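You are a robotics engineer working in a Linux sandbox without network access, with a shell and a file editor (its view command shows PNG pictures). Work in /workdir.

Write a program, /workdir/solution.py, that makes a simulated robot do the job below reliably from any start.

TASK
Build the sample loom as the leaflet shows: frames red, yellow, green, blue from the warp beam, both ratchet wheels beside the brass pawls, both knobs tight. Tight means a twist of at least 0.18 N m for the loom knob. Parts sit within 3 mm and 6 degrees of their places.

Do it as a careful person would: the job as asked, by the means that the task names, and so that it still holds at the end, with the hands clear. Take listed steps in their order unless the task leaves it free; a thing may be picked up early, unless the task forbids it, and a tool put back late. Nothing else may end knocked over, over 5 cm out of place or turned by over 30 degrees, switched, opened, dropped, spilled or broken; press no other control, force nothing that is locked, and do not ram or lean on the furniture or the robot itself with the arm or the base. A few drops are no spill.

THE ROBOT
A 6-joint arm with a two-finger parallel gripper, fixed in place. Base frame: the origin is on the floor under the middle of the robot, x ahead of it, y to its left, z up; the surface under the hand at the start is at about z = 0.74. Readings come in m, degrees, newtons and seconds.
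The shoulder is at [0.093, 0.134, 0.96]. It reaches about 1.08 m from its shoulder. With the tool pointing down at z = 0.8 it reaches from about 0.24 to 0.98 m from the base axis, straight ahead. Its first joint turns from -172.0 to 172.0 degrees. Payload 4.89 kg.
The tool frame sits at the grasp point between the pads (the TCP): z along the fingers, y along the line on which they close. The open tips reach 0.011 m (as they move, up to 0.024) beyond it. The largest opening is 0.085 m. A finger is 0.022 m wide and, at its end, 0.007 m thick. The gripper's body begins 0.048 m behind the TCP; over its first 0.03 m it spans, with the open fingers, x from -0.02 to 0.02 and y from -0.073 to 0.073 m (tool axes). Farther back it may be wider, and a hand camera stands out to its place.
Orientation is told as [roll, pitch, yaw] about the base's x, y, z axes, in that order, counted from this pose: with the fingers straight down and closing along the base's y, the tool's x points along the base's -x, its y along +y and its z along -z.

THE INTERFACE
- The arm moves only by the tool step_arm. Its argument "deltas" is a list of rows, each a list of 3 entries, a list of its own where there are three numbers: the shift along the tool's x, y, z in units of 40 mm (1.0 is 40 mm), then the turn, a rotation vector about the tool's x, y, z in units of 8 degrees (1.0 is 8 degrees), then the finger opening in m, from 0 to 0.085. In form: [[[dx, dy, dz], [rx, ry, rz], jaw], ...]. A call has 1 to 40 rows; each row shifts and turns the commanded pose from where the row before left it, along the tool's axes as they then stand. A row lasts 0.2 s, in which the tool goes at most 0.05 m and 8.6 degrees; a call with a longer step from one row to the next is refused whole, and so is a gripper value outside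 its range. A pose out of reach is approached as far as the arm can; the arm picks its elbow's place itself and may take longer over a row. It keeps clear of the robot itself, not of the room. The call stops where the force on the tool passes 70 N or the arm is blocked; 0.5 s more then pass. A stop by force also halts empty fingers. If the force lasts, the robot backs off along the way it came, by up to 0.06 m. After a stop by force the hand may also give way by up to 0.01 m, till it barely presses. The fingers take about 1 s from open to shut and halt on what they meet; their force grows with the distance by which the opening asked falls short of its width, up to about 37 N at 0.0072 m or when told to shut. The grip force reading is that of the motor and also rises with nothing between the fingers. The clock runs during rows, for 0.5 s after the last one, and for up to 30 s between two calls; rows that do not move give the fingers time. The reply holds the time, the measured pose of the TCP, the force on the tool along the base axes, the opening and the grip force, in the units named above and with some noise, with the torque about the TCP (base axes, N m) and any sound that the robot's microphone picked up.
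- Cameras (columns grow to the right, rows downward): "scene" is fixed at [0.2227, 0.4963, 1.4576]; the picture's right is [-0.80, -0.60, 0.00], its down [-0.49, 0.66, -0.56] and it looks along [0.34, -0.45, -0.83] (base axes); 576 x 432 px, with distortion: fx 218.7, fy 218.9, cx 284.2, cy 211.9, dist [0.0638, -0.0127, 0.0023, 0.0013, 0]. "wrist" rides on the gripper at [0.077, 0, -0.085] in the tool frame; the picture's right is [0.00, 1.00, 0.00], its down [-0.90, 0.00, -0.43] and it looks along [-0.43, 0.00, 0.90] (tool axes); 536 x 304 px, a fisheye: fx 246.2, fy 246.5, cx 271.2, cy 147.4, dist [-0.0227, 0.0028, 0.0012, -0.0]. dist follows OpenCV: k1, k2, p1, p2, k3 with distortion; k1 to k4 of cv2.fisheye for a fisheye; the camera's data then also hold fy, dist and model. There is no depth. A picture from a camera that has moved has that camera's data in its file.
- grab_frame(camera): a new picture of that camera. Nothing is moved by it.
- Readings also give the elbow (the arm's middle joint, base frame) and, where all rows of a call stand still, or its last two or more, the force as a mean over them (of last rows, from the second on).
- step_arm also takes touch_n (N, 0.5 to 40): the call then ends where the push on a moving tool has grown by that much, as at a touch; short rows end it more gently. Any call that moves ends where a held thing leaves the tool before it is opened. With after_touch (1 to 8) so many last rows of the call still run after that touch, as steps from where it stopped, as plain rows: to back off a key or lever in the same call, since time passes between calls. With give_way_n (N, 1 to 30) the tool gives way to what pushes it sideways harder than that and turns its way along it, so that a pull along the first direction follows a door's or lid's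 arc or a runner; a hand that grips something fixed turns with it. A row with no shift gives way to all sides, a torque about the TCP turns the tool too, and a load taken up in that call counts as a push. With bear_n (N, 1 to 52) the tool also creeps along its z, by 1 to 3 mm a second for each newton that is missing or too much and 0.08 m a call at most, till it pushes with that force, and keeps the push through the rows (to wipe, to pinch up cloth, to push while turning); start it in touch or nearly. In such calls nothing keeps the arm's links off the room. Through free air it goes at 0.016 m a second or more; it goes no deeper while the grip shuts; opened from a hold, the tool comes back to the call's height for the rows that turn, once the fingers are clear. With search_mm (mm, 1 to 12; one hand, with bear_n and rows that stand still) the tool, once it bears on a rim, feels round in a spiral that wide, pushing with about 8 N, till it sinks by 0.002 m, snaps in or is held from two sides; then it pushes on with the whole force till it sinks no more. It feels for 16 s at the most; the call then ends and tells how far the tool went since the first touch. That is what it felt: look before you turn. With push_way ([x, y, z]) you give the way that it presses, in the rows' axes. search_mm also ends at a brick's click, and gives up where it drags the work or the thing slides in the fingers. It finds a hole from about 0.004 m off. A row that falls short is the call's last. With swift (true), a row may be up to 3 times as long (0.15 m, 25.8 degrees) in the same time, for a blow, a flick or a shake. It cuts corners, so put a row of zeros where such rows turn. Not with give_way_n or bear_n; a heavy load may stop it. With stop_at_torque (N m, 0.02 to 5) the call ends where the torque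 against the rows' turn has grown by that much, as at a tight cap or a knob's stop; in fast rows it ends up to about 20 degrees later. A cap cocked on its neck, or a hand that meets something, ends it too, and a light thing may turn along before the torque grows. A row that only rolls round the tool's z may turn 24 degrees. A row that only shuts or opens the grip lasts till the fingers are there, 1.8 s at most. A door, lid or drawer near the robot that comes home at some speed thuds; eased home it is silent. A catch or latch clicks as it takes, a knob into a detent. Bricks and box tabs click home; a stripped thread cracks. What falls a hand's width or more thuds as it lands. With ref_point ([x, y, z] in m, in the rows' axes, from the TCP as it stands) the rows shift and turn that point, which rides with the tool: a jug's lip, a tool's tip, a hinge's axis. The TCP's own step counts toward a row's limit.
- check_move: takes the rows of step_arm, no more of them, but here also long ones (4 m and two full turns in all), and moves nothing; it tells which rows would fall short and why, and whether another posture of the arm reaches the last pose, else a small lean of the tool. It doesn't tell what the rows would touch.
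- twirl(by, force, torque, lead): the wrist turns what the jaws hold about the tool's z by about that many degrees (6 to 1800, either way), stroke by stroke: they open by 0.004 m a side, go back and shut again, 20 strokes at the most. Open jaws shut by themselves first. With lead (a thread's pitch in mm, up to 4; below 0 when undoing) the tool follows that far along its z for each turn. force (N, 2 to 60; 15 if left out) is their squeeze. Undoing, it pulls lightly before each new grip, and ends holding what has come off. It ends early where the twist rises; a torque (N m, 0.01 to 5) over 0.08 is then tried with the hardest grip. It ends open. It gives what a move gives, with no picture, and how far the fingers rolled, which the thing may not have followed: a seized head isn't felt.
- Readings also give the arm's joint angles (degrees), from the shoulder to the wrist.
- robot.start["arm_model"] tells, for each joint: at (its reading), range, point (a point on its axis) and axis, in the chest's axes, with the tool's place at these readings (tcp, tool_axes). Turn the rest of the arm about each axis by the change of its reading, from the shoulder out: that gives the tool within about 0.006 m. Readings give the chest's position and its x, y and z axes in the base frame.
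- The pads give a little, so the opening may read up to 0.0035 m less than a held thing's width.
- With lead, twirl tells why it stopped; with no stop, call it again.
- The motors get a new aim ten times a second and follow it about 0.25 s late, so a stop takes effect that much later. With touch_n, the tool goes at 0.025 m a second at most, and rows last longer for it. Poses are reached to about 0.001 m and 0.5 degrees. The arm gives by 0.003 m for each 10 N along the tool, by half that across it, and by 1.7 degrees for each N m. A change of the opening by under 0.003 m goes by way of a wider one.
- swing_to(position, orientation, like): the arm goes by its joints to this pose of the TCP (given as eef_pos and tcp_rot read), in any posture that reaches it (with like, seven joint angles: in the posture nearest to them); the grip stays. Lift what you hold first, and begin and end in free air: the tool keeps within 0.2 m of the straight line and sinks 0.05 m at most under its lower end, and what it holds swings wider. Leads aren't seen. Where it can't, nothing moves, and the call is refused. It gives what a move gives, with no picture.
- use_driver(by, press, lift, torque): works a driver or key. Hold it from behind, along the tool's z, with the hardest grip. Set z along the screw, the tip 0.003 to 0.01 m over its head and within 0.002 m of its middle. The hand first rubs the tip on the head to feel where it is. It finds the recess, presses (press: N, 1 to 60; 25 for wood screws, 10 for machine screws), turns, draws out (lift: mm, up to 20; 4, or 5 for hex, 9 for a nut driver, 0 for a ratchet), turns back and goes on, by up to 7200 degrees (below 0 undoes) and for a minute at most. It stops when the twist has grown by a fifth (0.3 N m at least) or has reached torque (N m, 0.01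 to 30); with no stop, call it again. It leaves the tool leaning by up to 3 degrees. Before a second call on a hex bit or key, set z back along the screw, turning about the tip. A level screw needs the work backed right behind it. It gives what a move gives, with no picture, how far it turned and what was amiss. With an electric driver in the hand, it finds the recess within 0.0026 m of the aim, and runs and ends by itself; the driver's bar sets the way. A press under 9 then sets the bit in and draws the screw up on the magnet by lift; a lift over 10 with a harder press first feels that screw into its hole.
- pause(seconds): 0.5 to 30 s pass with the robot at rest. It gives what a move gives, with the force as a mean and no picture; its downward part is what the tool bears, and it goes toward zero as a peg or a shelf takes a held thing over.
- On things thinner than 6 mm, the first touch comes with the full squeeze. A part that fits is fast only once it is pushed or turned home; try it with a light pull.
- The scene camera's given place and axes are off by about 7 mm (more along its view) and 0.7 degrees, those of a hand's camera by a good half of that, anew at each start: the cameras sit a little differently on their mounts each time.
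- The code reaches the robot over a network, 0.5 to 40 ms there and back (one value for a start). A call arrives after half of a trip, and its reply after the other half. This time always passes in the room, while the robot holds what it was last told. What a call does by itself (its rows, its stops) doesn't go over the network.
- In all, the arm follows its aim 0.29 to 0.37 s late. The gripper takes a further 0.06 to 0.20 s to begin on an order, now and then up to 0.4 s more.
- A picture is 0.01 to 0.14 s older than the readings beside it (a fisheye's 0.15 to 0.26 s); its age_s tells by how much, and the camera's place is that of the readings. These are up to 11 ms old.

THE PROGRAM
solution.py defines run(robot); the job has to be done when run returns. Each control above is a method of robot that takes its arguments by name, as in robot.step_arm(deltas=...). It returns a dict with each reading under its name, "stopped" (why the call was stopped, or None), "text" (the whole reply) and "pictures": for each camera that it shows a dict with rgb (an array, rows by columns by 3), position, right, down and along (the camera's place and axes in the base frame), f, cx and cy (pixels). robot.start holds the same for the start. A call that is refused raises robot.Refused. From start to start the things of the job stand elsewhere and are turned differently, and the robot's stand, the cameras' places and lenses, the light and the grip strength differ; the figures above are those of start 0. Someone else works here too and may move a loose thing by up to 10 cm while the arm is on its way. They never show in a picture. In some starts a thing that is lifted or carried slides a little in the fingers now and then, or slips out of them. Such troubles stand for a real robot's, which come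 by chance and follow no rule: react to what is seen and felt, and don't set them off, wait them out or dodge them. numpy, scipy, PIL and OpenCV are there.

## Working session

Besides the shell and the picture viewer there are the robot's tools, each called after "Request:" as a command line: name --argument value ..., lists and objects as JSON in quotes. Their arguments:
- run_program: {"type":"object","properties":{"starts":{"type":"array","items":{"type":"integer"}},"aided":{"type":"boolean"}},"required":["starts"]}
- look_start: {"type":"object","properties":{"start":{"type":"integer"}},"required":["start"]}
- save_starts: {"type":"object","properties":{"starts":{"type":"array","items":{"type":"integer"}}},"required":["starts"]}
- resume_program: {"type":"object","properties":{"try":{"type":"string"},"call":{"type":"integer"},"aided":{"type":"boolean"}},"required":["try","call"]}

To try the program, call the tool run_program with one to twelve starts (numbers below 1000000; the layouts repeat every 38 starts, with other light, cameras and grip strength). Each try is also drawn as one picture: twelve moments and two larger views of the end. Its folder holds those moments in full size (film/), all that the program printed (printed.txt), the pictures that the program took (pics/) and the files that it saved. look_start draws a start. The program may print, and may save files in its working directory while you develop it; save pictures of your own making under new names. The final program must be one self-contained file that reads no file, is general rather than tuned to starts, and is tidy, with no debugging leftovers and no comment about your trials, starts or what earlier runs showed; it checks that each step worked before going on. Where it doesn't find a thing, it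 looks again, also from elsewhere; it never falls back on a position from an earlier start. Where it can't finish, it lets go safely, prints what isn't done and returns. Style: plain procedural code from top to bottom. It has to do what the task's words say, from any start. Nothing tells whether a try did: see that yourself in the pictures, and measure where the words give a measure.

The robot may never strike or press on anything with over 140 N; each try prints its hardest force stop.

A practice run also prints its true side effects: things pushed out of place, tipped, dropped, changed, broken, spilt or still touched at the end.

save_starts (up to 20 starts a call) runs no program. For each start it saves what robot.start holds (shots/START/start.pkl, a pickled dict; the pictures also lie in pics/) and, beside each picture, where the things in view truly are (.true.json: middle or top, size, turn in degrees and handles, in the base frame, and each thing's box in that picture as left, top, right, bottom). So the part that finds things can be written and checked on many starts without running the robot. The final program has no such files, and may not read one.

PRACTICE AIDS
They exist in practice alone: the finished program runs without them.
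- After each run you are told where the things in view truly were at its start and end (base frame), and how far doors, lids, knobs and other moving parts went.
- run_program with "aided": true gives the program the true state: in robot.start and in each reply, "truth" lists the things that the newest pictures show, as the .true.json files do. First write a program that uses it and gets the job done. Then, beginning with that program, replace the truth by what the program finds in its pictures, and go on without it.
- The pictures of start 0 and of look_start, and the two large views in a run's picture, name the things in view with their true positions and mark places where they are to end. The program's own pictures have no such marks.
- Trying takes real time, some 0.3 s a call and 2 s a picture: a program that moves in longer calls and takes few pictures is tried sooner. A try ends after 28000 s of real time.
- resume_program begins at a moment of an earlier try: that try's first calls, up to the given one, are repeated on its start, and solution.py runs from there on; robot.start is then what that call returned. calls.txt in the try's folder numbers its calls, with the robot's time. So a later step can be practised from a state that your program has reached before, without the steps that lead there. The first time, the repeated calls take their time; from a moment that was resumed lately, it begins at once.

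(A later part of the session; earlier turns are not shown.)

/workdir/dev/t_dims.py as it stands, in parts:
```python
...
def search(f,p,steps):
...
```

```bash
cd /workdir && cat src/g_pick.py src/h_place.py src/k_run.py
```

```text
# ---------------------------------------------------------------- choosing a grasp

STEEPEST_LEAN = 62
OFFSETS = {"roller": (10, 0, 20, -15, 36, -36), "frame": (0, 8, -8, 16, -18, 28, -28, 40, 50),
           "bar": (8, 0, 20, -15, 36, -36, 55, -55, 72), "knob": (0,)}


def square_in_hand(item, grip):
    """The pads centre the part between them and turn its sides flat against them."""
    grip = spun(item, grip, np.array([0, np.copysign(1, -grip[0, 0]), 0]))
    across = grip[:3, np.abs(grip[1, :3]).argmax()]
    square = twist(np.r_[0, 0, 0, np.cross(across, [0, np.sign(across[1]), 0])]) @ grip
    square[:3, 3] = grip[:3, 3] * [1, 0, 1]
    return square


def ways_into_place(job, item):
    """The poses at which the part is in its place, each with a spin of its own."""
    place = job.loom @ item.place
    if item.kind == "roller":
        return [place @ turn("x", roll) for roll in (0, 10, -10)]
    return [place @ turn("z", spin) for spin in range(0, 360, 30 if item.kind == "knob" else 180)]


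def room_in_place(job, item, grip):
    """For each way into its place, the room that the arm has when it holds the part like this."""
    tools = [way @ inverse(grip) for way in ways_into_place(job, item)]
    if item.kind == "knob" and angle_between(grip[:3, 2], -UP) > 4:
        return np.full(len(tools), -1.0)
    return np.minimum(*[clearance(job, [raised(tool, height) for tool in tools], 2 * item.half[1], but=item)
                        for height in (0, item.drop + 0.03)])


def strain(job, points):
    """How far these points are from the distance at which the arm works best."""
    return np.abs(np.linalg.norm((points - job.shoulder)[..., :2], axis=-1) - 0.52)


def bare_spots(job):
    """Places with bare table around them, within easy reach and with room for the arm above them."""
    points, bare = job.bare
    merit = np.minimum(bare, 0.09) - 0.15 * strain(job, points)
    spots = []
    for _ in range(16):
        spots.append(points[np.unravel_index(merit.argmax(), merit.shape)])
        merit[np.linalg.norm(points - spots[-1], axis=2) < 0.07] = -1
    room = clearance(job, [looking_down(spot + 0.2 * UP, heading(spot), 0) for spot in spots], OPEN)
    return np.array(spots)[room > min(0.03, room.max() - MM)]


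def resting_tools(job, item, grip, width, most_turns):
    """Tool poses that set the part down on bare table, at most so many turns from upright, the best first."""
    load, options = carry(grip, item.shape.points[::7]), []
    for turns, rest in item.rests:
        tool = raised(rest, -carry(rest, item.shape.points)[:, 2].min()) @ inverse(grip)
        if turns > most_turns or angle_between(tool[:3, 2], -UP) > STEEPEST_LEAN:
            continue
        tools = np.array([shift(*spot) @ turn("z", yaw) @ tool for spot in bare_spots(job) for yaw in range(0, 360, 30)])
        centres, radii = hand_and_load(tools, width + 0.02, load)
        cells = (centres - job.bare[0][0, 0]) @ job.bench[:3, :2] / MAP_CELL
        low = centres[..., 2] - radii < TABLE_Z + 0.04
        room = np.where(low, sample(job.bare[1], cells) - radii, 1).min(axis=1)
        room = np.minimum(room, clearance(job, shift(z=0.04) @ tools, width + 0.02, item, load))
        fine = (room > 0.008) & (clearance(job, tools, width + 0.01, item) > 0.5 * MM)
        cost = turns - np.minimum(room, 0.03) + 0.08 * strain(job, tools[:, :3, 3]) + 3e-5 * np.abs(arm_for(job, tools)[1])
        options += zip(cost[fine], tools[fine])
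    options.sort(key=lambda option: option[0])
    return [tool for cost, tool in options if cost < options[0][0] + 0.5]


def grasp_options(item, turns, half, turning):
    """Ways to hold the part, as (cost, offset along it, flip, pitch, roll, air between it and the pads), the best first."""
    ends = max(half[0] / MM - 11, 0) * (item.kind != "knob")
    offsets = (ends, -ends) if turning else [offset for offset in OFFSETS[item.kind] if abs(offset) <= ends]
    flips = range(0, 360, 20) if item.kind == "knob" and turns != 1 else (0, 180)
    rolls = (0, 10, -10, 20, -20, 28, -28, 36, -36) if item.kind == "roller" else (0,)
    pitches = (32, 40, 48, 56) if turning else (0, 8, 16, 24, 32, 40, 48)
    return sorted({(abs(offset - offsets[0]) * 0.5 * (not turning) + pitch + 0.7 * abs(roll) + 20 - air,
                    offset * MM, flip, side * pitch, roll, air * MM)
                   for offset in offsets for flip in flips for roll in rolls for air in (20, 12, 7)
                   for pitch in pitches for side in (1, -1)})


def best_grasp(job, item, progress, like=None):
    """The best grasp of the part, or None.

    With progress, it takes an upright part straight into its place and brings any other a turn nearer to upright.
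    Without, it serves to lay the part somewhere else.
    """
    turns, frame, rest = stance(item, item.pose)
    direct = progress and turns == 0
    half = half_sizes(item, rest)
    width = 2 * half[1]
    best = np.inf, None
    for cost, offset, flip, pitch, roll, air in grasp_options(item, turns, half, progress and turns > 0):
        if cost >= best[0]:
            break
        lean = turn("x", roll) @ turn("y", pitch)
        sink = 0.011 * abs(np.sin(pitch * DEG))
        if item.kind == "roller":
            touch = shift(x=-offset) @ lean @ shift(z=-0.01 * (1 - abs(roll) / 60) + sink / 2)
        else:
            depth = -0.004 if item.kind == "knob" else half[2] - 0.017
            touch = shift(-offset, 0, max(depth, 0.0025 - half[2] + sink)) @ lean
        tool = frame @ turn("z", flip) @ touch @ DOWN @ shift(z=-tip_reach(width))
        _, last, _ = arm_for(job, np.array([tool, job.tool if like is None else like]))
        cost += abs(last[0] - last[1]) / (60 if like is None else 10) + 60 * abs(tool[2, 1]) * (item.kind == "knob")
        cost += 25 * sum(np.abs(tool - other).max(axis=0) @ [3, 0, 3, 100] < 1 for other in job.tried)
        opening = min(width + air, OPEN)
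        way = [tool @ shift(z=-back) for back in (0, 0.01, 0.02, 0.04, 0.07)] + [raised(tool, 0.03)]
        if cost >= best[0] or min(clearance(job, way, opening).min(), clearance(job, [tool], width, item)[0]) < 0.5 * MM:
            continue
        beside = [tool @ shift(x, y, -0.004) for x, y in ((0.004, 0), (-0.004, 0), (0, 0.004), (0, -0.004))]
        cost += max(0, 2 * MM - clearance(job, beside, opening, item).min()) / MM * 4
        grip = square_in_hand(item, inverse(tool) @ item.pose)
        if cost < best[0] and (room_in_place(job, item, grip).max() > 0 if direct
                               else resting_tools(job, item, grip, width, turns - progress)):
            best = cost, SimpleNamespace(tool=tool, opening=opening, width=width, direct=direct)
    return best[1]


def plan_grasp(job, item, like=None):
    return best_grasp(job, item, True, like) or best_grasp(job, item, False, like)


# ---------------------------------------------------------------- picking up

def look_closely(job, item, grasp):
    """Two pictures of the part: one from aside, one from over the grasp."""
    middle = item.pose[:3, 3]
    aims = [grasp.tool] if grasp else [looking_down(middle + 0.05 * UP, heading(middle) + yaw, tilt)
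                                       for tilt in (0, -15, 15, -30, 30) for yaw in (0, 90, -90)]
    pictures = []
    for views in ([shift(-0.02, side * aside, -back) for back in (0.13, 0.09, 0.17) for aside in (0.07, 0.04)
                   for side in (1, -1)], [shift(z=-back) for back in (0.07, 0.09, 0.05, 0.12)]):
        tools = [aim @ view for aim in aims for view in views]
        room = np.minimum(clearance(job, tools, OPEN), 0.02)
        if room.max() > 0.003:
            travel(job, tools[room.argmax()])
            pictures.append(photo(job))
    return pictures


def other_ways_up(item, pose):
    """The poses that a part seen from afar at this pose may truly have."""
    if item.kind == "knob":
        return [shift(*pose[:3, 3]) @ turn("z", yaw) @ turn("y", tilt)
                for tilt in (0, 45, 90, 180) for yaw in range(0, 360, 45 if tilt % 180 else 360)]
    return [pose, pose @ turn("z", 180)] if item.kind == "roller" else [pose]


def last_seen(job, item):
    return [] if item.pose is None else [item.pose]


def look_around(job, item):
    """The poses that the part may have near the place to which it has strayed."""
    if item.strayed_to is None:
        return []
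    yaw, pictures = heading(item.strayed_to), []
    for aside in (-0.06, 0.06):
        tools = [looking_down(item.strayed_to * [1, 1, 0] + carry(turn("z", yaw), (-back, aside, 0.97)), yaw + spin, -150 * back)
                 for back in (0, 0.06, 0.12, 0.2) for spin in (0, 45, -45)]
        room = np.minimum(clearance(job, tools, OPEN), 0.025)
        if room.max() > 0.01:
            travel(job, tools[room.argmax()])
            pictures.append(photo(job))
    found = [judge(pictures, item, pose, (8, 5, 3, 2), assembly(job))
             for pose in tumbled_poses(pictures, item, item.strayed_to, assembly(job), 6)]
    return [pose for pose, quality in found if quality > 0.15 and not is_taken(job, item, pose)][:3]


def look_everywhere(job, item):
    """The poses that the part may have anywhere on the bench."""
    claims = sort_out(job, survey(job))
    return [pose for _, owner, pose in claims if owner is item and not is_taken(job, item, pose)][:4]


def exact_pose(job, item, grasp):
    """The part's pose from close by, or None if it is not where it is taken to be."""
    pictures, blockers = look_closely(job, item, grasp), assembly(job)
    if not pictures:
        return None
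    pose, quality = max((judge(pictures, item, start, (16, 10, 6, 3, 2), blockers) for start in other_ways_up(item, item.pose)),
                        key=lambda result: result[1])
    return pose if min(quality, judge(pictures[-1:], item, pose, (2,), blockers)[1]) > GOOD_FIT else None


def locate(job, item):
    """Finds the part, wherever it has got to, and returns a grasp for it."""
    if job.jaw < OPEN:
        set_jaw(job, OPEN)
    for search in (last_seen, look_around, look_everywhere):
        for guess in search(job, item):
            item.pose = guess
            grasp = plan_grasp(job, item)
            item.pose = exact_pose(job, item, grasp)
            if item.pose is None:
                item.strayed_to, job.bumps = guess[:3, 3], []
                continue
            for twin in job.parts:
                if twin is not item and twin.shape is item.shape and twin.pose is not None and overlaps(item.pose, twin):
                    twin.pose, twin.strayed_to = None, item.strayed_to
            grasp = plan_grasp(job, item, grasp and grasp.tool)
            if grasp is None:
                raise Setback("there is no room to take it")
            return grasp
    raise Setback("it is not to be found")


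def back_off(job, trouble):
    move(job, job.tool @ shift(z=-0.05))
    raise Setback(trouble)


def pick_up(job, item):
    """Takes the part and tells whether it can go straight into its place."""
    grasp = locate(job, item)
    tool, way = grasp.tool, grasp.tool[:3, 2]
    job.jaw = grasp.opening
    job.tried.append(tool)
    if np.linalg.norm(np.cross(job.tool[:3, 3] - tool[:3, 3], way)) > 0.02 or angle_between(job.tool[:3, 0], tool[:3, 0]) > 10:
        travel(job, tool @ shift(z=-0.06))
    settle(job, tool @ shift(z=-0.032), (0, 0, 0.02), 1.2 * MM)
    pose, quality = judge([photo(job)], item, item.pose, (5, 3, 2), assembly(job))
    if quality < 0.3 or np.linalg.norm(np.cross(pose[:3, 3] - item.pose[:3, 3], way)) > 0.004:
        job.tried.pop()
        back_off(job, "it is no longer where it was")
    if not feel_towards(job, tool, 0.003, 3.5):
        if (tool[:3, 3] - job.tool[:3, 3]) @ way > 0.005:
            job.bumps += [(BUMP, job.tool @ shift(0, side * (job.jaw / 2 + 0.0035), tip_reach(job.jaw)) @ DOWN)
                          for side in (1, -1)]
            back_off(job, "a finger met something")
        move(job, job.tool @ shift(z=-0.002))
    set_jaw(job, 0)
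    job.grip, job.width = square_in_hand(item, inverse(job.tool) @ item.pose), grasp.width
    if abs(job.gap + 0.0015 - grasp.width) > 0.0035 or check_grip(job, item, photo(job)) < 0.25:
        set_jaw(job, grasp.opening)
        back_off(job, "the fingers did not shut on it as planned")
    job.held = item
    move(job, raised(job.aim, 0.03), 0.006)
    return grasp.direct


def check_grip(job, item, picture):
    """Measures anew how the part sits in the fingers, where it may have slid or tipped, and tells how well it shows.

    A frame held by a bar shows edge-on, so there only its outline is trusted, and only close to where it was.
    """
    edge_on, pads = job.width < 0.01, shift(z=tip_reach(job.gap) - 0.008)
    slips = [(0, 0)] if edge_on else product((0, 0.005, 0.01), (0,) if item.kind == "knob" else (0, -6, 6, -12, 12))
    fits = []
    for slide, tip in slips:
        grip = pads @ shift(z=slide) @ turn("y", tip) @ inverse(pads) @ job.grip
        fits.append(fit([picture], item.shape, picture.tool @ grip, (0.1 if edge_on else 1.2, 0.5, 4, 0.4, 3, 0.4),
                        (12, 8, 5, 3, 2), assembly(job), pivot=inverse(grip) @ pads, creases=not edge_on))
        if fits[0][1] > 0.6:
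            break
    best = max(fits, key=lambda result: result[1])
    pose, quality = best if best[1] > fits[0][1] + 0.18 else fits[0]
    if quality > 0.3:
        job.grip = inverse(picture.tool) @ pose
    return quality


def end_shows(job, item, picture):
    """Whether the end of a frame that is held edge-on shows where it should, if that is in view."""
    pose = picture.tool @ job.grip
    edges = visible_edges(picture, item.shape, pose, creases=False)
    end = (np.abs(edges.tangents[:, 1]) > 0.9) & (carry(job.grip, edges.points)[:, 0] > 0)
    return float(np.median(match_edges(picture, edges, pose, 2).score[end])) if end.any() else -1
# ---------------------------------------------------------------- putting down

KNOB_TWIST, KNOB_PITCH = 0.26, 1.0
SEAT_TOLERANCE = np.array([3.5 * MM, 3 * MM, 6 * MM, 5 * DEG, 5 * DEG, 5 * DEG])
NUDGES = np.array([(0, 0), (0, 0), (0, 0.8), (0, -0.8), (0.8, 0), (-0.8, 0), (0, 1.6), (0, -1.6)])


def let_go(job, item):
    set_jaw(job, job.width + (0.0045 if job.width < 0.01 else 0.01))
    job.held, item.pose = None, job.tool @ job.grip
    back = job.aim @ shift(z=-0.03)
    follow(job, line(job, job.aim, back, 0.006) + line(job, back, raised(back, 0.04), 0.02))


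def best_resting_tool(job, item):
    """The tool pose for setting the held part down, if possible so that it can be taken well from there."""
    tools = resting_tools(job, item, job.grip, job.width, 2)
    if not tools:
        raise Setback("there is no room to set it down")
    for tool in tools[:40:3]:
        item.pose = tool @ job.grip
        if best_grasp(job, item, True):
            return tool
    return tools[0]


def set_down(job, item):
    """Puts the held part on bare table, as near to upright as the grip allows."""
    tool = best_resting_tool(job, item)
    travel(job, raised(tool, 0.05))
    place = tool @ job.grip
    check_grip(job, item, photo(job))
    tool = place @ inverse(job.grip)
    move(job, raised(tool, 0.02), 0.01)
    feel_towards(job, raised(tool, -0.004), 0.0015, 3.5)
    let_go(job, item)


def check_loom(job, picture):
    """Measures anew where the loom stands and tells whether the picture shows it there."""
    blockers = assembly(job)[1:] + ([(job.held.shape, picture.tool @ job.grip)] if job.held else [])
    pose, quality = fit([picture], LOOM, job.loom, (3, 3, 0.02, 0.01, 0.01, 1), (6, 3, 2), blockers)
    if quality > 0.4:
        job.loom = pose
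    return quality


def find_loom_again(job):
    """Looks for a loom that has been moved."""
    pictures = []
    for spin in (0, 60):
        travel(job, looking_down(job.loom[:3, 3] * [1, 1, 0] + 1.04 * UP, heading(job.loom[:3, 3]) + spin, 0))
        pictures.append(photo(job))
    held = [(job.held.shape, picture.tool @ job.grip) for picture in pictures if job.held]
    pose, quality = find_loom(pictures, job.loom[:3, 3], 0.7, held)
    if quality < 0.25:
        raise Setback("the loom is not to be seen")
    job.loom = pose @ turn("z", 0 if pose[:3, 0] @ job.loom[:3, 0] > 0 else 180)


def best_way_in(job, item):
    """The index of the way into place that leaves the arm room and turns the wrist least."""
    room = room_in_place(job, item, job.grip)
    if room.max() < -0.002:
        raise Setback("it cannot go in as it is held")
    last = arm_for(job, np.array([way @ inverse(job.grip) for way in ways_into_place(job, item)] + [job.tool]))[1]
    spin = np.abs(last[:-1] - last[-1] * (item.kind != "knob")) * (item.kind != "roller")
    return int(np.argmax(np.minimum(room, 0.002) - spin * 1e-6))


def put_in(job, item):
    """Lowers the held part into its place."""
    over_loom = max(item.drop + 0.03, LOOM.high[2] + 0.02 + item.half[2] - item.place[2, 3])
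    for _ in range(2):
        choice = best_way_in(job, item)
        travel(job, raised(ways_into_place(job, item)[choice] @ inverse(job.grip), over_loom))
        if check_loom(job, photo(job)) > 0.3:
            break
        find_loom_again(job)
    for nudge in NUDGES:
        move(job, raised(ways_into_place(job, item)[choice] @ inverse(job.grip), item.drop + 0.014), 0.01)
        picture = photo(job)
        check_grip(job, item, picture)
        check_loom(job, picture)
        if room_in_place(job, item, job.grip)[choice] < -0.002:
            break
        goal = shift(*job.loom[:3, :2] @ nudge * MM) @ ways_into_place(job, item)[choice] @ inverse(job.grip)
        settle(job, raised(goal, item.drop + 0.005), carry(job.grip, (0, 0, -item.half[2])), 0.5 * MM)
        goal = shift(*(job.aim[:3, 3] - goal[:3, 3]) * [1, 1, 0]) @ goal
        if feel_towards(job, raised(goal, item.drop - 0.005), 0.0012, 3.5):
            if item.drop < 0.02 or feel_towards(job, raised(goal, 0.008), 0.004, 9):
                feel_towards(job, raised(goal, -0.008), 0.0012, 5)
        if job.tool[2, 3] - goal[2, 3] < (0.008 if item.kind == "knob" else 0.006):
            return
    move(job, raised(job.aim, item.drop + 0.03), 0.01)
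    raise Setback("it does not go in")


def tighten(job, item):
    """Screws the knob down till the twist rises, and tells whether it then holds that twist."""
    stud, job.held = carry(job.tool, job.grip[:3, 3]), None
    for _ in range(6):
        take_reading(job, job.robot.twirl(by=720, force=15, torque=KNOB_TWIST, lead=KNOB_PITCH))
        job.aim = job.tool
        if "twist" in (job.reading["stopped"] or ""):
            take_reading(job, job.robot.twirl(by=60, force=15, torque=KNOB_TWIST, lead=KNOB_PITCH))
            job.aim = job.tool
            if "twist" in (job.reading["stopped"] or ""):
                return True
        job.jaw = job.gap
        upright = shift(*stud[:2], job.tool[2, 3]) @ turn("z", lean_and_yaw(job.tool)[1]) @ DOWN
        move(job, upright)
    return False


def seated(job, item):
    """Whether a new picture shows the part in its place."""
    picture = photo(job)
    check_loom(job, picture)
    place = job.loom @ item.place
    pose, quality = fit([picture], item.shape, place, (3, 3, 3, 1, 3, 1), (8, 5, 3, 2), assembly(job))
    job.seat = quality, inverse(place) @ pose
    return quality > 0.3 and (np.abs(untwist(inverse(place) @ pose)) < SEAT_TOLERANCE).all()


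# ---------------------------------------------------------------- the job

def new_job(robot):
    start, raw = robot.start, robot.start["pictures"]["wrist"]
    job = SimpleNamespace(robot=robot, jaw=OPEN, held=None, grip=None, width=None, loom=None, bench=None, leaflet=None,
                          bare=None, bumps=[], tried=[], parts=parts_list(),
                          shoulder=np.add(start["chest position"], start["arm_model"]["point"][0]))
    take_reading(job, start)
    job.aim = job.tool
    job.lens = SimpleNamespace(focal=np.array([raw["f"], raw["fy"]]), centre=np.array([raw["cx"], raw["cy"]]),
                               dist=np.array(raw["dist"]), mount=inverse(job.tool) @ camera_pose(raw),
                               correction=np.eye(4), margin=19, greys=[])
    return job


def build_in(job, item):
    """Brings one part into its place, trying anew after each setback."""
    job.bumps, job.tried = [], []
    for _ in range(12):
        try:
            if job.held or not pick_up(job, item):
                set_down(job, item)
                job.tried = []
                continue
            put_in(job, item)
            fast = item.kind != "knob" or tighten(job, item)
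            let_go(job, item)
            item.done = fast and seated(job, item)
            if item.done:
                return
            print(f"{item.name}: it does not sit right")
        except Setback as setback:
            print(f"{item.name}: {setback}")
    raise Setback(f"the {item.name} could not be put in")


def stand_back(job):
    """Sets down whatever is still held and takes the hand well clear."""
    try:
        if job.held:
            set_down(job, job.held)
    except Setback:
        if job.held:
            feel_towards(job, raised(job.tool, TABLE_Z - job.tool[2, 3]), 0.004, 3.5)
            let_go(job, job.held)
    if job.loom is not None:
        yaw = heading(job.loom[:3, 3])
        travel(job, looking_down(carry(turn("z", yaw), (0.5, 0, 1.08)), yaw, 0))


def run(robot):
    job = new_job(robot)
    try:
        get_bearings(job)
        for item in job.parts:
            build_in(job, item)
    except (Setback, robot.Refused) as trouble:
        print(f"Stopped: {trouble}.")
    try:
        stand_back(job)
    except (Setback, robot.Refused) as trouble:
        print(f"The hand is not clear: {trouble}.")
    missing = [item.name for item in job.parts if not item.done]
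    print("Not done: " + ", ".join(missing) + "." if missing else "The loom is built.")
```

```bash
cd /workdir && cat dev/z_debug.py dev/x5.py dev/show.sh dev/tools.py
```

```text
# ---- development wrappers (never part of the final file)
import pickle, time, copy, functools, traceback
np.set_printoptions(precision=2, suppress=True, linewidth=200)
_D = SimpleNamespace(n=0, pics=0, log=None, job=None, truth=None, t0=time.time(), depth=0, drop=None)
def _log(*a):
    if _D.log is None: _D.log = open('log.txt', 'w')
    print(' ' * _D.depth + ' '.join(str(x) for x in a), file=_D.log, flush=True)
def _desc(T): return f'{T[:3,3]*1000} yaw {heading(T[:3,0]):.2f} tilt {angle_between(T[:3,2],UP):.1f}'
def _six(T): return untwist(T) / np.array([MM] * 3 + [DEG] * 3)
class _Robot:
    def __init__(s, r): s.r = r; s.start = r.start; s.Refused = r.Refused
    def __getattr__(s, name):
        f = getattr(s.r, name)
        def g(**k):
            if name == 'step_arm' and _D.drop is not None and _D.job.held and (_D.drop < len(k['deltas'])):
                rows = [[r[0], r[1], r[2] if i < _D.drop else min(_D.job.width + 0.008, .085)] for i, r in enumerate((k['deltas'] + [[[0,0,0],[0,0,0],0]] * 3)[:_D.drop + 3])][:40]
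                _D.drop = None; f(deltas=rows); q = f(deltas=[[[0, 0, 0], [0, 0, 0], 0.0]]); q['stopped'] = 'FORCED DROP'
            else:
                if name == 'step_arm' and _D.drop is not None and _D.job.held: _D.drop -= len(k['deltas'])
                q = f(**k)
            _D.n += 1
            if 'truth' in q: _D.truth = q['truth']
            if name == 'grab_frame': _D.raw = q['pictures']
            elif 'eef_pos' in q:
                o = {a: b for a, b in k.items() if a != 'deltas'}
                _log(f"#{_D.n} {name} rows {len(k.get('deltas', []))} {o} t {q.get('time')} p {np.array(q['eef_pos'])*1000} r {q['tcp_rot']} F {q['contact_force']} T {q['wrist_torque']} gap {q['finger_gap']*1000:.1f} {q['grasp_force']}", q['stopped'] or '',
                     *[l for l in q['text'].split('\n') if 'sound' in l.lower() or 'heard' in l.lower() or name not in ('step_arm', 'pause') and not l.startswith(('time', 'eef', 'tcp', 'contact', 'wrist', 'finger_', 'grasp', 'elbow', 'chest', 'truth'))])
            return q
        return g
def _state(job):
    return dict(loom=job.loom, bench=job.bench, leaflet=job.leaflet, lens=copy.deepcopy(job.lens), held=job.held and job.held.name, grip=job.grip, tool=job.tool, gap=job.gap, jaw=job.jaw,
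                parts={p.name: (p.pose, p.done) for p in job.parts}, call=_D.n, width=job.width, shoulder=job.shoulder)
def _wrap(name, after=None, quiet=False):
    f = globals()[name]
    def g(*a, **k):
        it = [x.name for x in a if hasattr(x, 'kind')]
        if not quiet: _log('>', name, *it); _D.depth += 1
        t = time.process_time()
        try: r = f(*a, **k)
        except Setback as e:
            _log('!! Setback', name, e); raise
        finally:
            if not quiet: _D.depth -= 1
        if after: after(r, *a, **k)
        if time.process_time() - t > 3 and not quiet: _log('<', name, f'cpu {time.process_time()-t:.0f}s')
        return r
    globals()[name] = g
def _photo(r, job):
    _D.pics += 1; r.n = _D.n
    pickle.dump(dict(_state(job), raw=_D.raw['wrist'], truth=_D.truth), open(f'p{_D.n:04d}.pkl', 'wb'))
    _log(f'#{_D.n} photo', *([(t['centre'], t['yaw'], t['tilt']) for t in _D.truth or [] if 'knob' in t['name'] and t['centre'][2] > 0.85]))
def _tr(name, pose):
    name = 'cross beam' if 'cross' in name else 'loom knob' if 'knob' in name else name
    ts = [t for t in _D.truth or [] if t['name'] == name]
    if not ts: return ''
    t = min(ts, key=lambda t: np.linalg.norm(pose[:3, 3] - t['centre']))
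    return f"truth d {(pose[:3,3]-t['centre'])*1000} dyaw {wrap(heading(pose[:3,0])-t['yaw']-(0 if name=='loom frame' else 90)):.1f} tilt {t['tilt']}"
def _place(job, item):
    name = 'cross beam' if 'cross' in item.name else 'loom knob' if 'knob' in item.name else item.name
    ts = [t for t in _D.truth or [] if t['name'] == name]; lo = [t for t in _D.truth or [] if t['name'] == 'loom frame']
    if not ts or not lo: return ''
    t = min(ts, key=lambda t: np.linalg.norm((job.loom @ item.place)[:3, 3] - t['centre']))
    return f"truth d {((np.array(t['centre']) - lo[0]['centre']) @ job.loom[:3, :3] + [0, -.002 * (item.kind != 'roller'), .068] - item.place[:3, 3]) * 1000} tilt {t['tilt']}"
def _judge(r, pictures, item, pose, reaches, *a):
    if reaches[0] != 8 and (item.kind != 'knob' or reaches[0] != 16 or r[1] > 0.55): _log('judge', len(pictures), f'q {r[1]:.2f}', _desc(r[0]), _tr(item.name, r[0]))
_wrap('photo', _photo, True)
_wrap('judge', _judge, True)
_wrap('calibrate', lambda r, job: _log('calib', _six(job.lens.correction), _desc(job.loom), _tr('loom frame', job.loom @ shift(z=.068))))
_wrap('sort_out', lambda r, job, p: [_log(i.name, None if i.pose is None else _desc(i.pose) + _tr(i.name, i.pose)) for i in job.parts if not i.done])
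_wrap('plan_grasp', lambda r, job, item, *a: _log('grasp', *([_six(inverse(stance(item, item.pose)[1]) @ r.tool @ DOWN), f'open {r.opening*1000:.0f} direct {r.direct} turns {stance(item, item.pose)[0]}'] if r else [None])))
_wrap('seated', lambda r, job, item: _log(f'seat {r} q {job.seat[0]:.2f}', _six(job.seat[1]), _place(job, item)) if hasattr(job, 'seat') else _log('seat', r), True)
_wrap('check_grip', lambda r, job, item, p, *a: _log(f'grip q {np.round(r, 2)}', _six(job.grip @ DOWN), _tr(item.name, p.tool @ job.grip)), True)
_wrap('check_loom', lambda r, job, p, *a: _log(f'loom q {np.round(r, 2)}', _desc(job.loom), _tr('loom frame', job.loom @ shift(z=.068))), True)
_wrap('settle', lambda r, job, goal, pt, *a: _log('settled', _six(inverse(goal @ shift(*pt)) @ job.tool @ shift(*pt))), True)
for _n in WRAPPED:
    if _n in globals(): _wrap(_n)
_run, _new_job = run, new_job
def new_job(robot):
    _D.job = _new_job(robot); return _D.job
def run(robot):
    try: (globals().get('dev_run') or _run)(_Robot(robot))
    except Exception:
        _log(traceback.format_exc()); print(traceback.format_exc()[-200:])
    _log(f'real {time.time()-_D.t0:.0f}s cpu {time.process_time():.0f}s calls {_D.n} pics {_D.pics}')
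    if _D.job: pickle.dump(dict(_state(_D.job), bare=_D.job.bare), open('end.pkl', 'wb'))
def dev_run(robot):
    job=new_job(robot); get_bearings(job); rng=np.random.default_rng(int(abs(job.loom[0,3])*1e6))
    for item in job.parts[2:7]:
        _D.drop=int(rng.integers(4,20)); _log('=== drop',item.name,_D.drop)
        try: build_in(job,item); print(item.name,'OK')
        except Setback as e:
            print(e); _log('=== FAILED',item.name)
            stand_back(job); photo(job)
#!/bin/bash
# show.sh run 'from' [n]
awk "/$2/,0" /workdir/runs/$1/log.txt | grep -v '> travel\|> plan_grasp\|> creep\|photo$' | sed -e 's/step_arm //' -e 's/{} //' -e 's/stopped in row/STOP/' -e 's/: the force on the tool changed.*/ touch/' -e 's/, / /g' -e 's/  */ /g' | cut -c1-${W:-170} | head -${3:-60}
import pickle,glob,json,time,sys
from PIL import Image
exec(''.join(open(f).read() for f in sorted(glob.glob('/workdir/src/*.py'))))
np.set_printoptions(precision=2,suppress=True,linewidth=160)
def mk_lens(h=None):
    mount=shift(0.0771,0,-0.0843); mount[:3,:3]=Rotation.from_matrix(np.array([[0,1,0],[-0.9028,0,-0.4301],[-0.4301,0,0.9028]]).T).as_matrix()
    return SimpleNamespace(focal=np.array([246.2,246.5]),centre=np.array([271.2,147.4]),dist=np.array([-0.0227,0.0028,0.0012,0]),mount=mount,correction=np.eye(4) if h is None else twist(h),margin=19 if h is None else 7,greys=[])
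def ld(lens,f):
    d=pickle.load(open(f,'rb')); p=prepare(lens,d['pictures']['wrist'],d['finger_gap']); p.truth=d.get('truth'); return p
def draw(pic,items,z=3,crop=None,reach=3,gamma=0.7,mask=False):
    im=(255*(np.clip(pic.rgb,0,255)/255)**gamma).astype(np.uint8)
    if mask: im[cv2.morphologyEx(pic.free,cv2.MORPH_GRADIENT,np.ones((2,2)))>0]=(255,0,255)
    im=cv2.resize(im,None,fx=z,fy=z,interpolation=cv2.INTER_CUBIC); allp=[]
    for shape,pose in items:
        e=visible_edges(pic,shape,pose)
        if not len(e.points): continue
        m=match_edges(pic,e,pose,reach); px=project(pic,carry(pose,e.points)); allp.append(px)
        for q,o,s in zip(px,m.offset,m.score):
            c=(0,255,0) if abs(o)<0.9 and s>0.15 else (255,0,0) if s>0.15 else (0,120,255)
            cv2.circle(im,tuple(((q+.5)*z-.5).round().astype(int).tolist()),1,c,-1)
    if crop and allp:
        a=np.vstack(allp);c=((a.min(0)+a.max(0))/2*z).astype(int);w,h=crop
        x=int(np.clip(c[0]-w//2,0,im.shape[1]-w));y=int(np.clip(c[1]-h//2,0,im.shape[0]-h));im=im[y:y+h,x:x+w]
    elif crop: im=im[:crop[1],:crop[0]]
    return np.ascontiguousarray(im)
def grid(ims,n,f='/tmp/a.png'):
    ims=list(ims)+[ims[0]*0]*(-len(ims)%n)
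    Image.fromarray(np.vstack([np.hstack(ims[i:i+n]) for i in range(0,len(ims),n)])).save(f)
def label(im,t):
    cv2.putText(im,str(t),(4,16),0,0.5,(255,255,0),1); return im
def desc(T): return f'{T[:3,3]*1000} yaw {heading(T[:3,0]):.2f} tilt {angle_between(T[:3,2],np.array([0,0,1.])):.1f}'
six=lambda T: untwist(T)/np.array([MM]*3+[DEG]*3)
def st(run,n):
    """picture and job state saved by the debug wrapper"""
    d=pickle.load(open(f'/workdir/runs/{run}/p{n:04d}.pkl','rb'))
    job=SimpleNamespace(**{k:d[k] for k in 'loom bench leaflet lens grip tool gap jaw shoulder'.split()},parts=parts_list(),bumps=[],tried=[],held=None,width=d.get('width')); job.aim=job.tool
    try: job.bare=pickle.load(open(f'/workdir/runs/{run}/end.pkl','rb')).get('bare')
    except OSError: pass
    for p in job.parts:
        p.pose,p.done=d['parts'][p.name]
        if p.name==d['held']: job.held=p
    pic=prepare(job.lens,d['raw'],d['gap']); pic.truth=d['truth']; job.by={p.name:p for p in job.parts}
    return pic,job
def photos(run): return sorted(int(f[-8:-4]) for f in glob.glob(f'/workdir/runs/{run}/p0*.pkl'))
```

```bash
cd /workdir && cp -r src dev/src_v4 && grep -h "'touch_n': 9" runs/017_*/log.txt runs/018_*/log.txt runs/019_*/log.txt | awk '{print ($0 ~ /stopped/) ? "stop" : "free"}' | sort | uniq -c; grep "'touch_n': 9" runs/017_*/log.txt runs/018_*/log.txt runs/019_*/log.txt | grep stopped | cut -c1-200 | head -30; cat dev/t_tumble.py
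```

```text
    111 free
     63 stop
runs/017_start0/log.txt: #172 step_arm rows 20 {'touch_n': 9} t 333.9 p [ 476.7 -316.2  880.2] r [0.0, 2.8, 16.9] F [-3.9, -1.3, -0.4] T [-0.05, 0.09, 0.0] gap 8.1 36.6 stopped in row 17: the force on
runs/017_start0/log.txt: #173 step_arm rows 6 {'touch_n': 9} t 335.0 p [ 476.7 -316.3  877.7] r [0.0, 2.8, 16.9] F [-2.8, -0.8, -2.2] T [-0.06, 0.14, -0.01] gap 8.1 37.3 stopped in row 3: the force on
runs/017_start0/log.txt: #174 step_arm rows 5 {'touch_n': 9} t 336.2 p [ 476.5 -316.2  875.1] r [0.1, 2.9, 17.0] F [-6.6, -2.4, -0.4] T [-0.07, 0.14, -0.03] gap 8.1 37.0 stopped in row 3: the force on
runs/017_start0/log.txt: #175 step_arm rows 4 {'touch_n': 9} t 337.6 p [ 476.8 -317.3  868. ] r [0.6, 2.7, 17.1] F [-0.9, 0.3, -0.9] T [-0.01, -0.01, 0.01] gap 8.1 36.6 stopped in row 4: the force on 
runs/017_start0/log.txt: #255 step_arm rows 20 {'touch_n': 9} t 483.4 p [ 478.  -315.8  878. ] r [0.1, 0.8, 17.2] F [-2.8, -0.8, 0.5] T [-0.01, 0.08, 0.01] gap 8.2 37.4 stopped in row 18: the force on
runs/017_start14/log.txt: #241 step_arm rows 20 {'touch_n': 9} t 471.7 p [ 539.3 -323.8  870.7] r [0.4, 5.5, 40.5] F [-0.2, 0.2, -0.4] T [0.0, 0.0, -0.02] gap 8.1 23.8 stopped in row 20: the force on 
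runs/017_start14/log.txt: #298 step_arm rows 20 {'touch_n': 9} t 557.7 p [ 526.2 -309.5  943.5] r [0.2, 0.7, 40.4] F [0.8, 0.7, -0.9] T [-0.02, 0.0, -0.01] gap 8.0 24.0 stopped in row 3: the force on 
runs/017_start14/log.txt: #299 step_arm rows 20 {'touch_n': 9} t 559.0 p [ 524.7 -308.9  941.6] r [0.2, 0.7, 40.4] F [0.8, 0.1, -0.9] T [0.0, -0.02, 0.01] gap 8.0 23.4 stopped in row 4: the force on t
runs/017_start14/log.txt: #300 step_arm rows 20 {'touch_n': 9} t 560.1 p [ 524.7 -310.1  940.5] r [0.1, 0.6, 40.4] F [1.4, 0.9, 0.1] T [-0.02, -0.01, 0.03] gap 8.0 23.2 stopped in row 3: the force on 
runs/017_start14/log.txt: #301 step_arm rows 19 {'touch_n': 9} t 561.3 p [ 524.6 -310.   939.9] r [0.2, 0.7, 40.4] F [-0.9, -0.3, -0.2] T [0.02, 0.01, 0.01] gap 8.0 23.8 stopped in row 3: the force on
runs/017_start14/log.txt: #308 step_arm rows 20 {'touch_n': 9} t 570.4 p [ 524.5 -309.4  938.9] r [0.4, 0.0, 40.5] F [0.1, 0.7, -0.9] T [-0.03, -0.02, -0.02] gap 8.0 23.5 stopped in row 3: the force o
runs/017_start14/log.txt: #309 step_arm rows 20 {'touch_n': 9} t 571.6 p [ 525.1 -308.6  936.9] r [0.3, -0.1, 40.5] F [-0.3, -0.6, 0.3] T [0.02, -0.04, -0.01] gap 8.0 24.6 stopped in row 4: the force 
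runs/017_start14/log.txt: #310 step_arm rows 19 {'touch_n': 9} t 572.8 p [ 525.2 -307.9  935.3] r [0.4, -0.1, 40.5] F [-0.2, 0.4, 0.3] T [-0.03, 0.0, 0.01] gap 8.0 23.9 stopped in row 3: the force on 
runs/017_start14/log.txt: #311 step_arm rows 19 {'touch_n': 9} t 574.0 p [ 524.7 -307.8  934.4] r [0.3, 0.0, 40.5] F [0.7, -1.1, 0.5] T [-0.04, -0.04, 0.03] gap 8.0 24.1 stopped in row 3: the force on
runs/017_start14/log.txt: #316 step_arm rows 20 {'touch_n': 9} t 581.3 p [ 525.5 -311.1  934.1] r [0.2, -1.2, 40.5] F [1.3, 0.4, 0.6] T [0.08, -0.13, -0.02] gap 8.0 23.4 stopped in row 4: the force on
runs/017_start14/log.txt: #317 step_arm rows 19 {'touch_n': 9} t 582.5 p [ 524.6 -310.3  933.7] r [0.2, -1.1, 40.5] F [0.2, -0.5, 0.3] T [0.01, -0.05, 0.01] gap 8.0 23.8 stopped in row 3: the force on
runs/017_start14/log.txt: #318 step_arm rows 19 {'touch_n': 9} t 583.6 p [ 524.6 -310.3  933.3] r [0.2, -1.1, 40.5] F [0.5, 0.6, 0.7] T [0.01, -0.06, -0.02] gap 8.0 23.9 stopped in row 3: the force on
runs/017_start14/log.txt: #323 step_arm rows 20 {'touch_n': 9} t 591.3 p [ 525.5 -310.   932.2] r [0.2, -1.4, 41.0] F [2.8, 2.0, 0.7] T [0.07, -0.1, 0.0] gap 8.0 23.5 stopped in row 4: the force on th
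runs/017_start14/log.txt: #324 step_arm rows 19 {'touch_n': 9} t 592.5 p [ 525.4 -309.8  931.5] r [0.1, -1.4, 41.0] F [3.1, 2.2, -0.3] T [0.06, -0.11, 0.01] gap 8.0 24.1 stopped in row 3: the force on
runs/017_start14/log.txt: #330 step_arm rows 20 {'touch_n': 9} t 601.1 p [ 529.  -306.   925.1] r [0.0, -2.0, 40.5] F [1.0, 0.3, 0.3] T [0.04, -0.06, 0.02] gap 8.0 23.5 stopped in row 5: the force on 
runs/017_start14/log.txt: #331 step_arm rows 18 {'touch_n': 9} t 602.2 p [ 528.7 -305.7  924.6] r [0.1, -2.1, 40.5] F [1.9, 1.5, 0.4] T [0.06, -0.11, -0.02] gap 8.0 24.4 stopped in row 3: the force on
runs/017_start17/log.txt: #286 step_arm rows 20 {'touch_n': 9} t 552.9 p [ 557.8 -219.6  875.8] r [0.1, 0.9, -152.7] F [4.5, 2.0, 0.0] T [0.01, -0.03, 0.0] gap 8.1 39.5 stopped in row 18: the force on
runs/017_start17/log.txt: #287 step_arm rows 5 {'touch_n': 9} t 554.0 p [ 557.7 -219.7  875.9] r [0.1, 1.1, -152.7] F [3.9, 1.5, 0.5] T [0.05, -0.08, -0.02] gap 8.1 39.5 stopped in row 3: the force on
runs/017_start17/log.txt: #293 step_arm rows 20 {'touch_n': 9} t 566.3 p [ 558.8 -218.9  863.4] r [-0.1, 1.6, -152.7] F [-0.7, 1.3, 0.5] T [-0.01, 0.05, -0.01] gap 8.1 40.2 stopped in row 20: the forc
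runs/017_start17/log.txt: #338 step_arm rows 20 {'touch_n': 9} t 645.1 p [ 549.6 -201.4  864.1] r [-0.2, 1.4, -152.6] F [-0.5, 1.6, -0.1] T [0.03, -0.02, -0.01] gap 8.2 39.8 stopped in row 20: the for
runs/018_start54/log.txt: #111 step_arm rows 20 {'touch_n': 9} t 356.4 p [ 459.2 -683.2  926.1] r [-0.1, 6.4, 26.9] F [0.3, -0.3, -0.1] T [0.02, -0.01, 0.0] gap 8.0 21.6 stopped in row 6: the force on
runs/018_start54/log.txt: #112 step_arm rows 17 {'touch_n': 9} t 357.8 p [ 458.2 -683.5  922. ] r [0.0, 6.5, 26.9] F [-0.6, -0.2, 0.3] T [-0.03, 0.01, 0.04] gap 8.0 22.1 stopped in row 4: the force on
runs/018_start54/log.txt: #113 step_arm rows 16 {'touch_n': 9} t 359.2 p [ 457.7 -682.4  919. ] r [-0.2, 6.5, 26.9] F [0.6, 0.4, 0.3] T [0.01, 0.01, -0.06] gap 8.0 21.4 stopped in row 4: the force on 
runs/018_start54/log.txt: #114 step_arm rows 15 {'touch_n': 9} t 360.7 p [ 458.6 -682.9  913. ] r [0.2, 6.5, 26.9] F [1.1, -0.1, -0.3] T [-0.02, -0.03, 0.08] gap 8.0 22.2 stopped in row 5: the force o
runs/018_start54/log.txt: #115 step_arm rows 13 {'touch_n': 9} t 362.1 p [ 458.3 -682.9  909.1] r [0.0, 6.0, 26.9] F [0.3, -0.4, -0.9] T [0.0, 0.03, 0.0] gap 8.0 21.8 stopped in row 4: the force on th
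exec(open('/workdir/dev/t_lost.py').read().split("\nif __name__")[0])
seen=set(); ims=[]; n=ok=0
for run,name,kind,ns in lost(sorted(os.path.basename(r) for r in glob.glob(f'/workdir/runs/{sys.argv[1]}'))):
    if kind!='look_around' or not ns: continue
    ps=[st(run,k) for k in ns]; job=ps[-1][1]; pics=[p for p,_ in ps]; it=job.by[name]
    tn='cross beam' if 'cross' in name else 'loom knob' if 'knob' in name else name
    t=[t for t in pics[-1].truth if t['name']==tn]
    if not t: continue
    mid=np.mean([p.tool[:3,3] for p in pics],0); t=min(t,key=lambda t:np.linalg.norm(mid-t['centre']))
    key=(run,name,tuple(np.round(t['centre'],2)))
    if key in seen or np.linalg.norm((mid-t['centre'])[:2])>0.2: continue
    seen.add(key)
    if 'T' in sys.argv and t['tilt']<8 and it.kind=='frame': continue
    t0=time.time(); P=tumbled_poses(pics,it,mid,assembly(job),4); t1=time.time()
    res=[judge(pics,it,p,(8,5,3,2),assembly(job)) for p in P]
    d=[np.linalg.norm(p[:3,3]-t['centre'])*1000 for p,q in res]; b=int(np.argmax([q for _,q in res]))
    good=d[b]<6; n+=1; ok+=good
    print(run[4:],name[:6],ns[0],t['tilt'],'raw',np.array([np.linalg.norm(p[:3,3]-t['centre'])*1000 for p in P]).round(),'fit',np.round(d),'q',np.array([q for _,q in res]),f'{t1-t0:.1f}s','' if good else 'BAD',flush=True)
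    if not good or res[b][1]<0.3:
        ims.append(label(draw(pics[-1],[(it.shape,res[b][0])],2,crop=(400,300)),f'{run[9:]} {name[:6]} {ns[0]}'))
        L=likeness(pics[-1].colours,it.colour); q=copy=SimpleNamespace(**vars(pics[-1])); q.rgb=np.dstack([L]*3)*255
        ims.append(draw(q,[(it.shape,res[b][0])],2,crop=(400,300),gamma=1))
print(ok,n); grid(ims[:24],4) if ims else 0
```

```bash
cd /workdir && python3 - <<'E'
import re,glob,numpy as np,collections
Q=collections.defaultdict(list)
for f in glob.glob('runs/01[6789]_*/log.txt'):
    cur=None
    for l in open(f):
        m=re.search(r'> pick_up (.*)',l)
        if m: cur=m[1].strip()
        m=re.search(r'judge (\d) q ([\d.]+).*truth d \[(.*?)\] dyaw \S+ tilt (\S+)',l)
        if m and cur and m[1]=='2':
            d=np.linalg.norm([float(x) for x in m[3].split()])
            k='frame' if 'heddle' in cur else cur.split()[-1] if 'cross' not in cur and 'warp' not in cur else cur.split()[-2]
            Q[k,d<4,float(m[4])>8].append(float(m[2]))
for k in sorted(Q): 
    v=np.sort(Q[k]); print(k,len(v),v[:10] if k[1] else v[-10:])
E
```

```text
('board', np.True_, False) 5 [0.73 0.74 0.74 0.79 0.81]
('board', np.True_, True) 1 [0.91]
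('cross', np.True_, False) 12 [0.73 0.75 0.81 0.84 0.84 0.86 0.86 0.88 0.88 0.89]
('frame', np.False_, False) 2 [0.14 0.84]
('frame', np.False_, True) 204 [0.34 0.34 0.34 0.34 0.35 0.38 0.39 0.4  0.4  0.4 ]
('frame', np.True_, False) 82 [0.57 0.59 0.6  0.62 0.62 0.64 0.67 0.69 0.7  0.71]
('frame', np.True_, True) 35 [0.46 0.58 0.58 0.6  0.6  0.61 0.61 0.62 0.63 0.64]
('knob', np.False_, False) 5 [0.56 0.59 0.61 0.65 0.73]
('knob', np.True_, False) 38 [0.55 0.55 0.56 0.56 0.56 0.56 0.56 0.56 0.56 0.57]
('knob', np.True_, True) 3 [0.56 0.57 0.85]
('rail', np.True_, False) 7 [0.66 0.7  0.71 0.78 0.8  0.83 0.85]
('reed', np.False_, False) 32 [0.19 0.19 0.23 0.27 0.27 0.29 0.38 0.38 0.53 0.54]
('reed', np.False_, True) 50 [0.23 0.24 0.3  0.3  0.3  0.36 0.43 0.44 0.46 0.59]
('reed', np.True_, False) 19 [0.   0.46 0.48 0.55 0.57 0.6  0.62 0.63 0.63 0.65]
('reed', np.True_, True) 4 [0.66 0.68 0.73 0.75]
('roller', np.False_, True) 2 [0.15 0.18]
('roller', np.True_, False) 6 [0.6  0.62 0.62 0.76 0.77 0.84]
('roller', np.True_, True) 10 [0.57 0.6  0.65 0.66 0.69 0.71 0.76 0.8  0.81 0.85]
('warp', np.True_, False) 14 [0.43 0.46 0.47 0.52 0.52 0.55 0.56 0.58 0.59 0.6 ]
```

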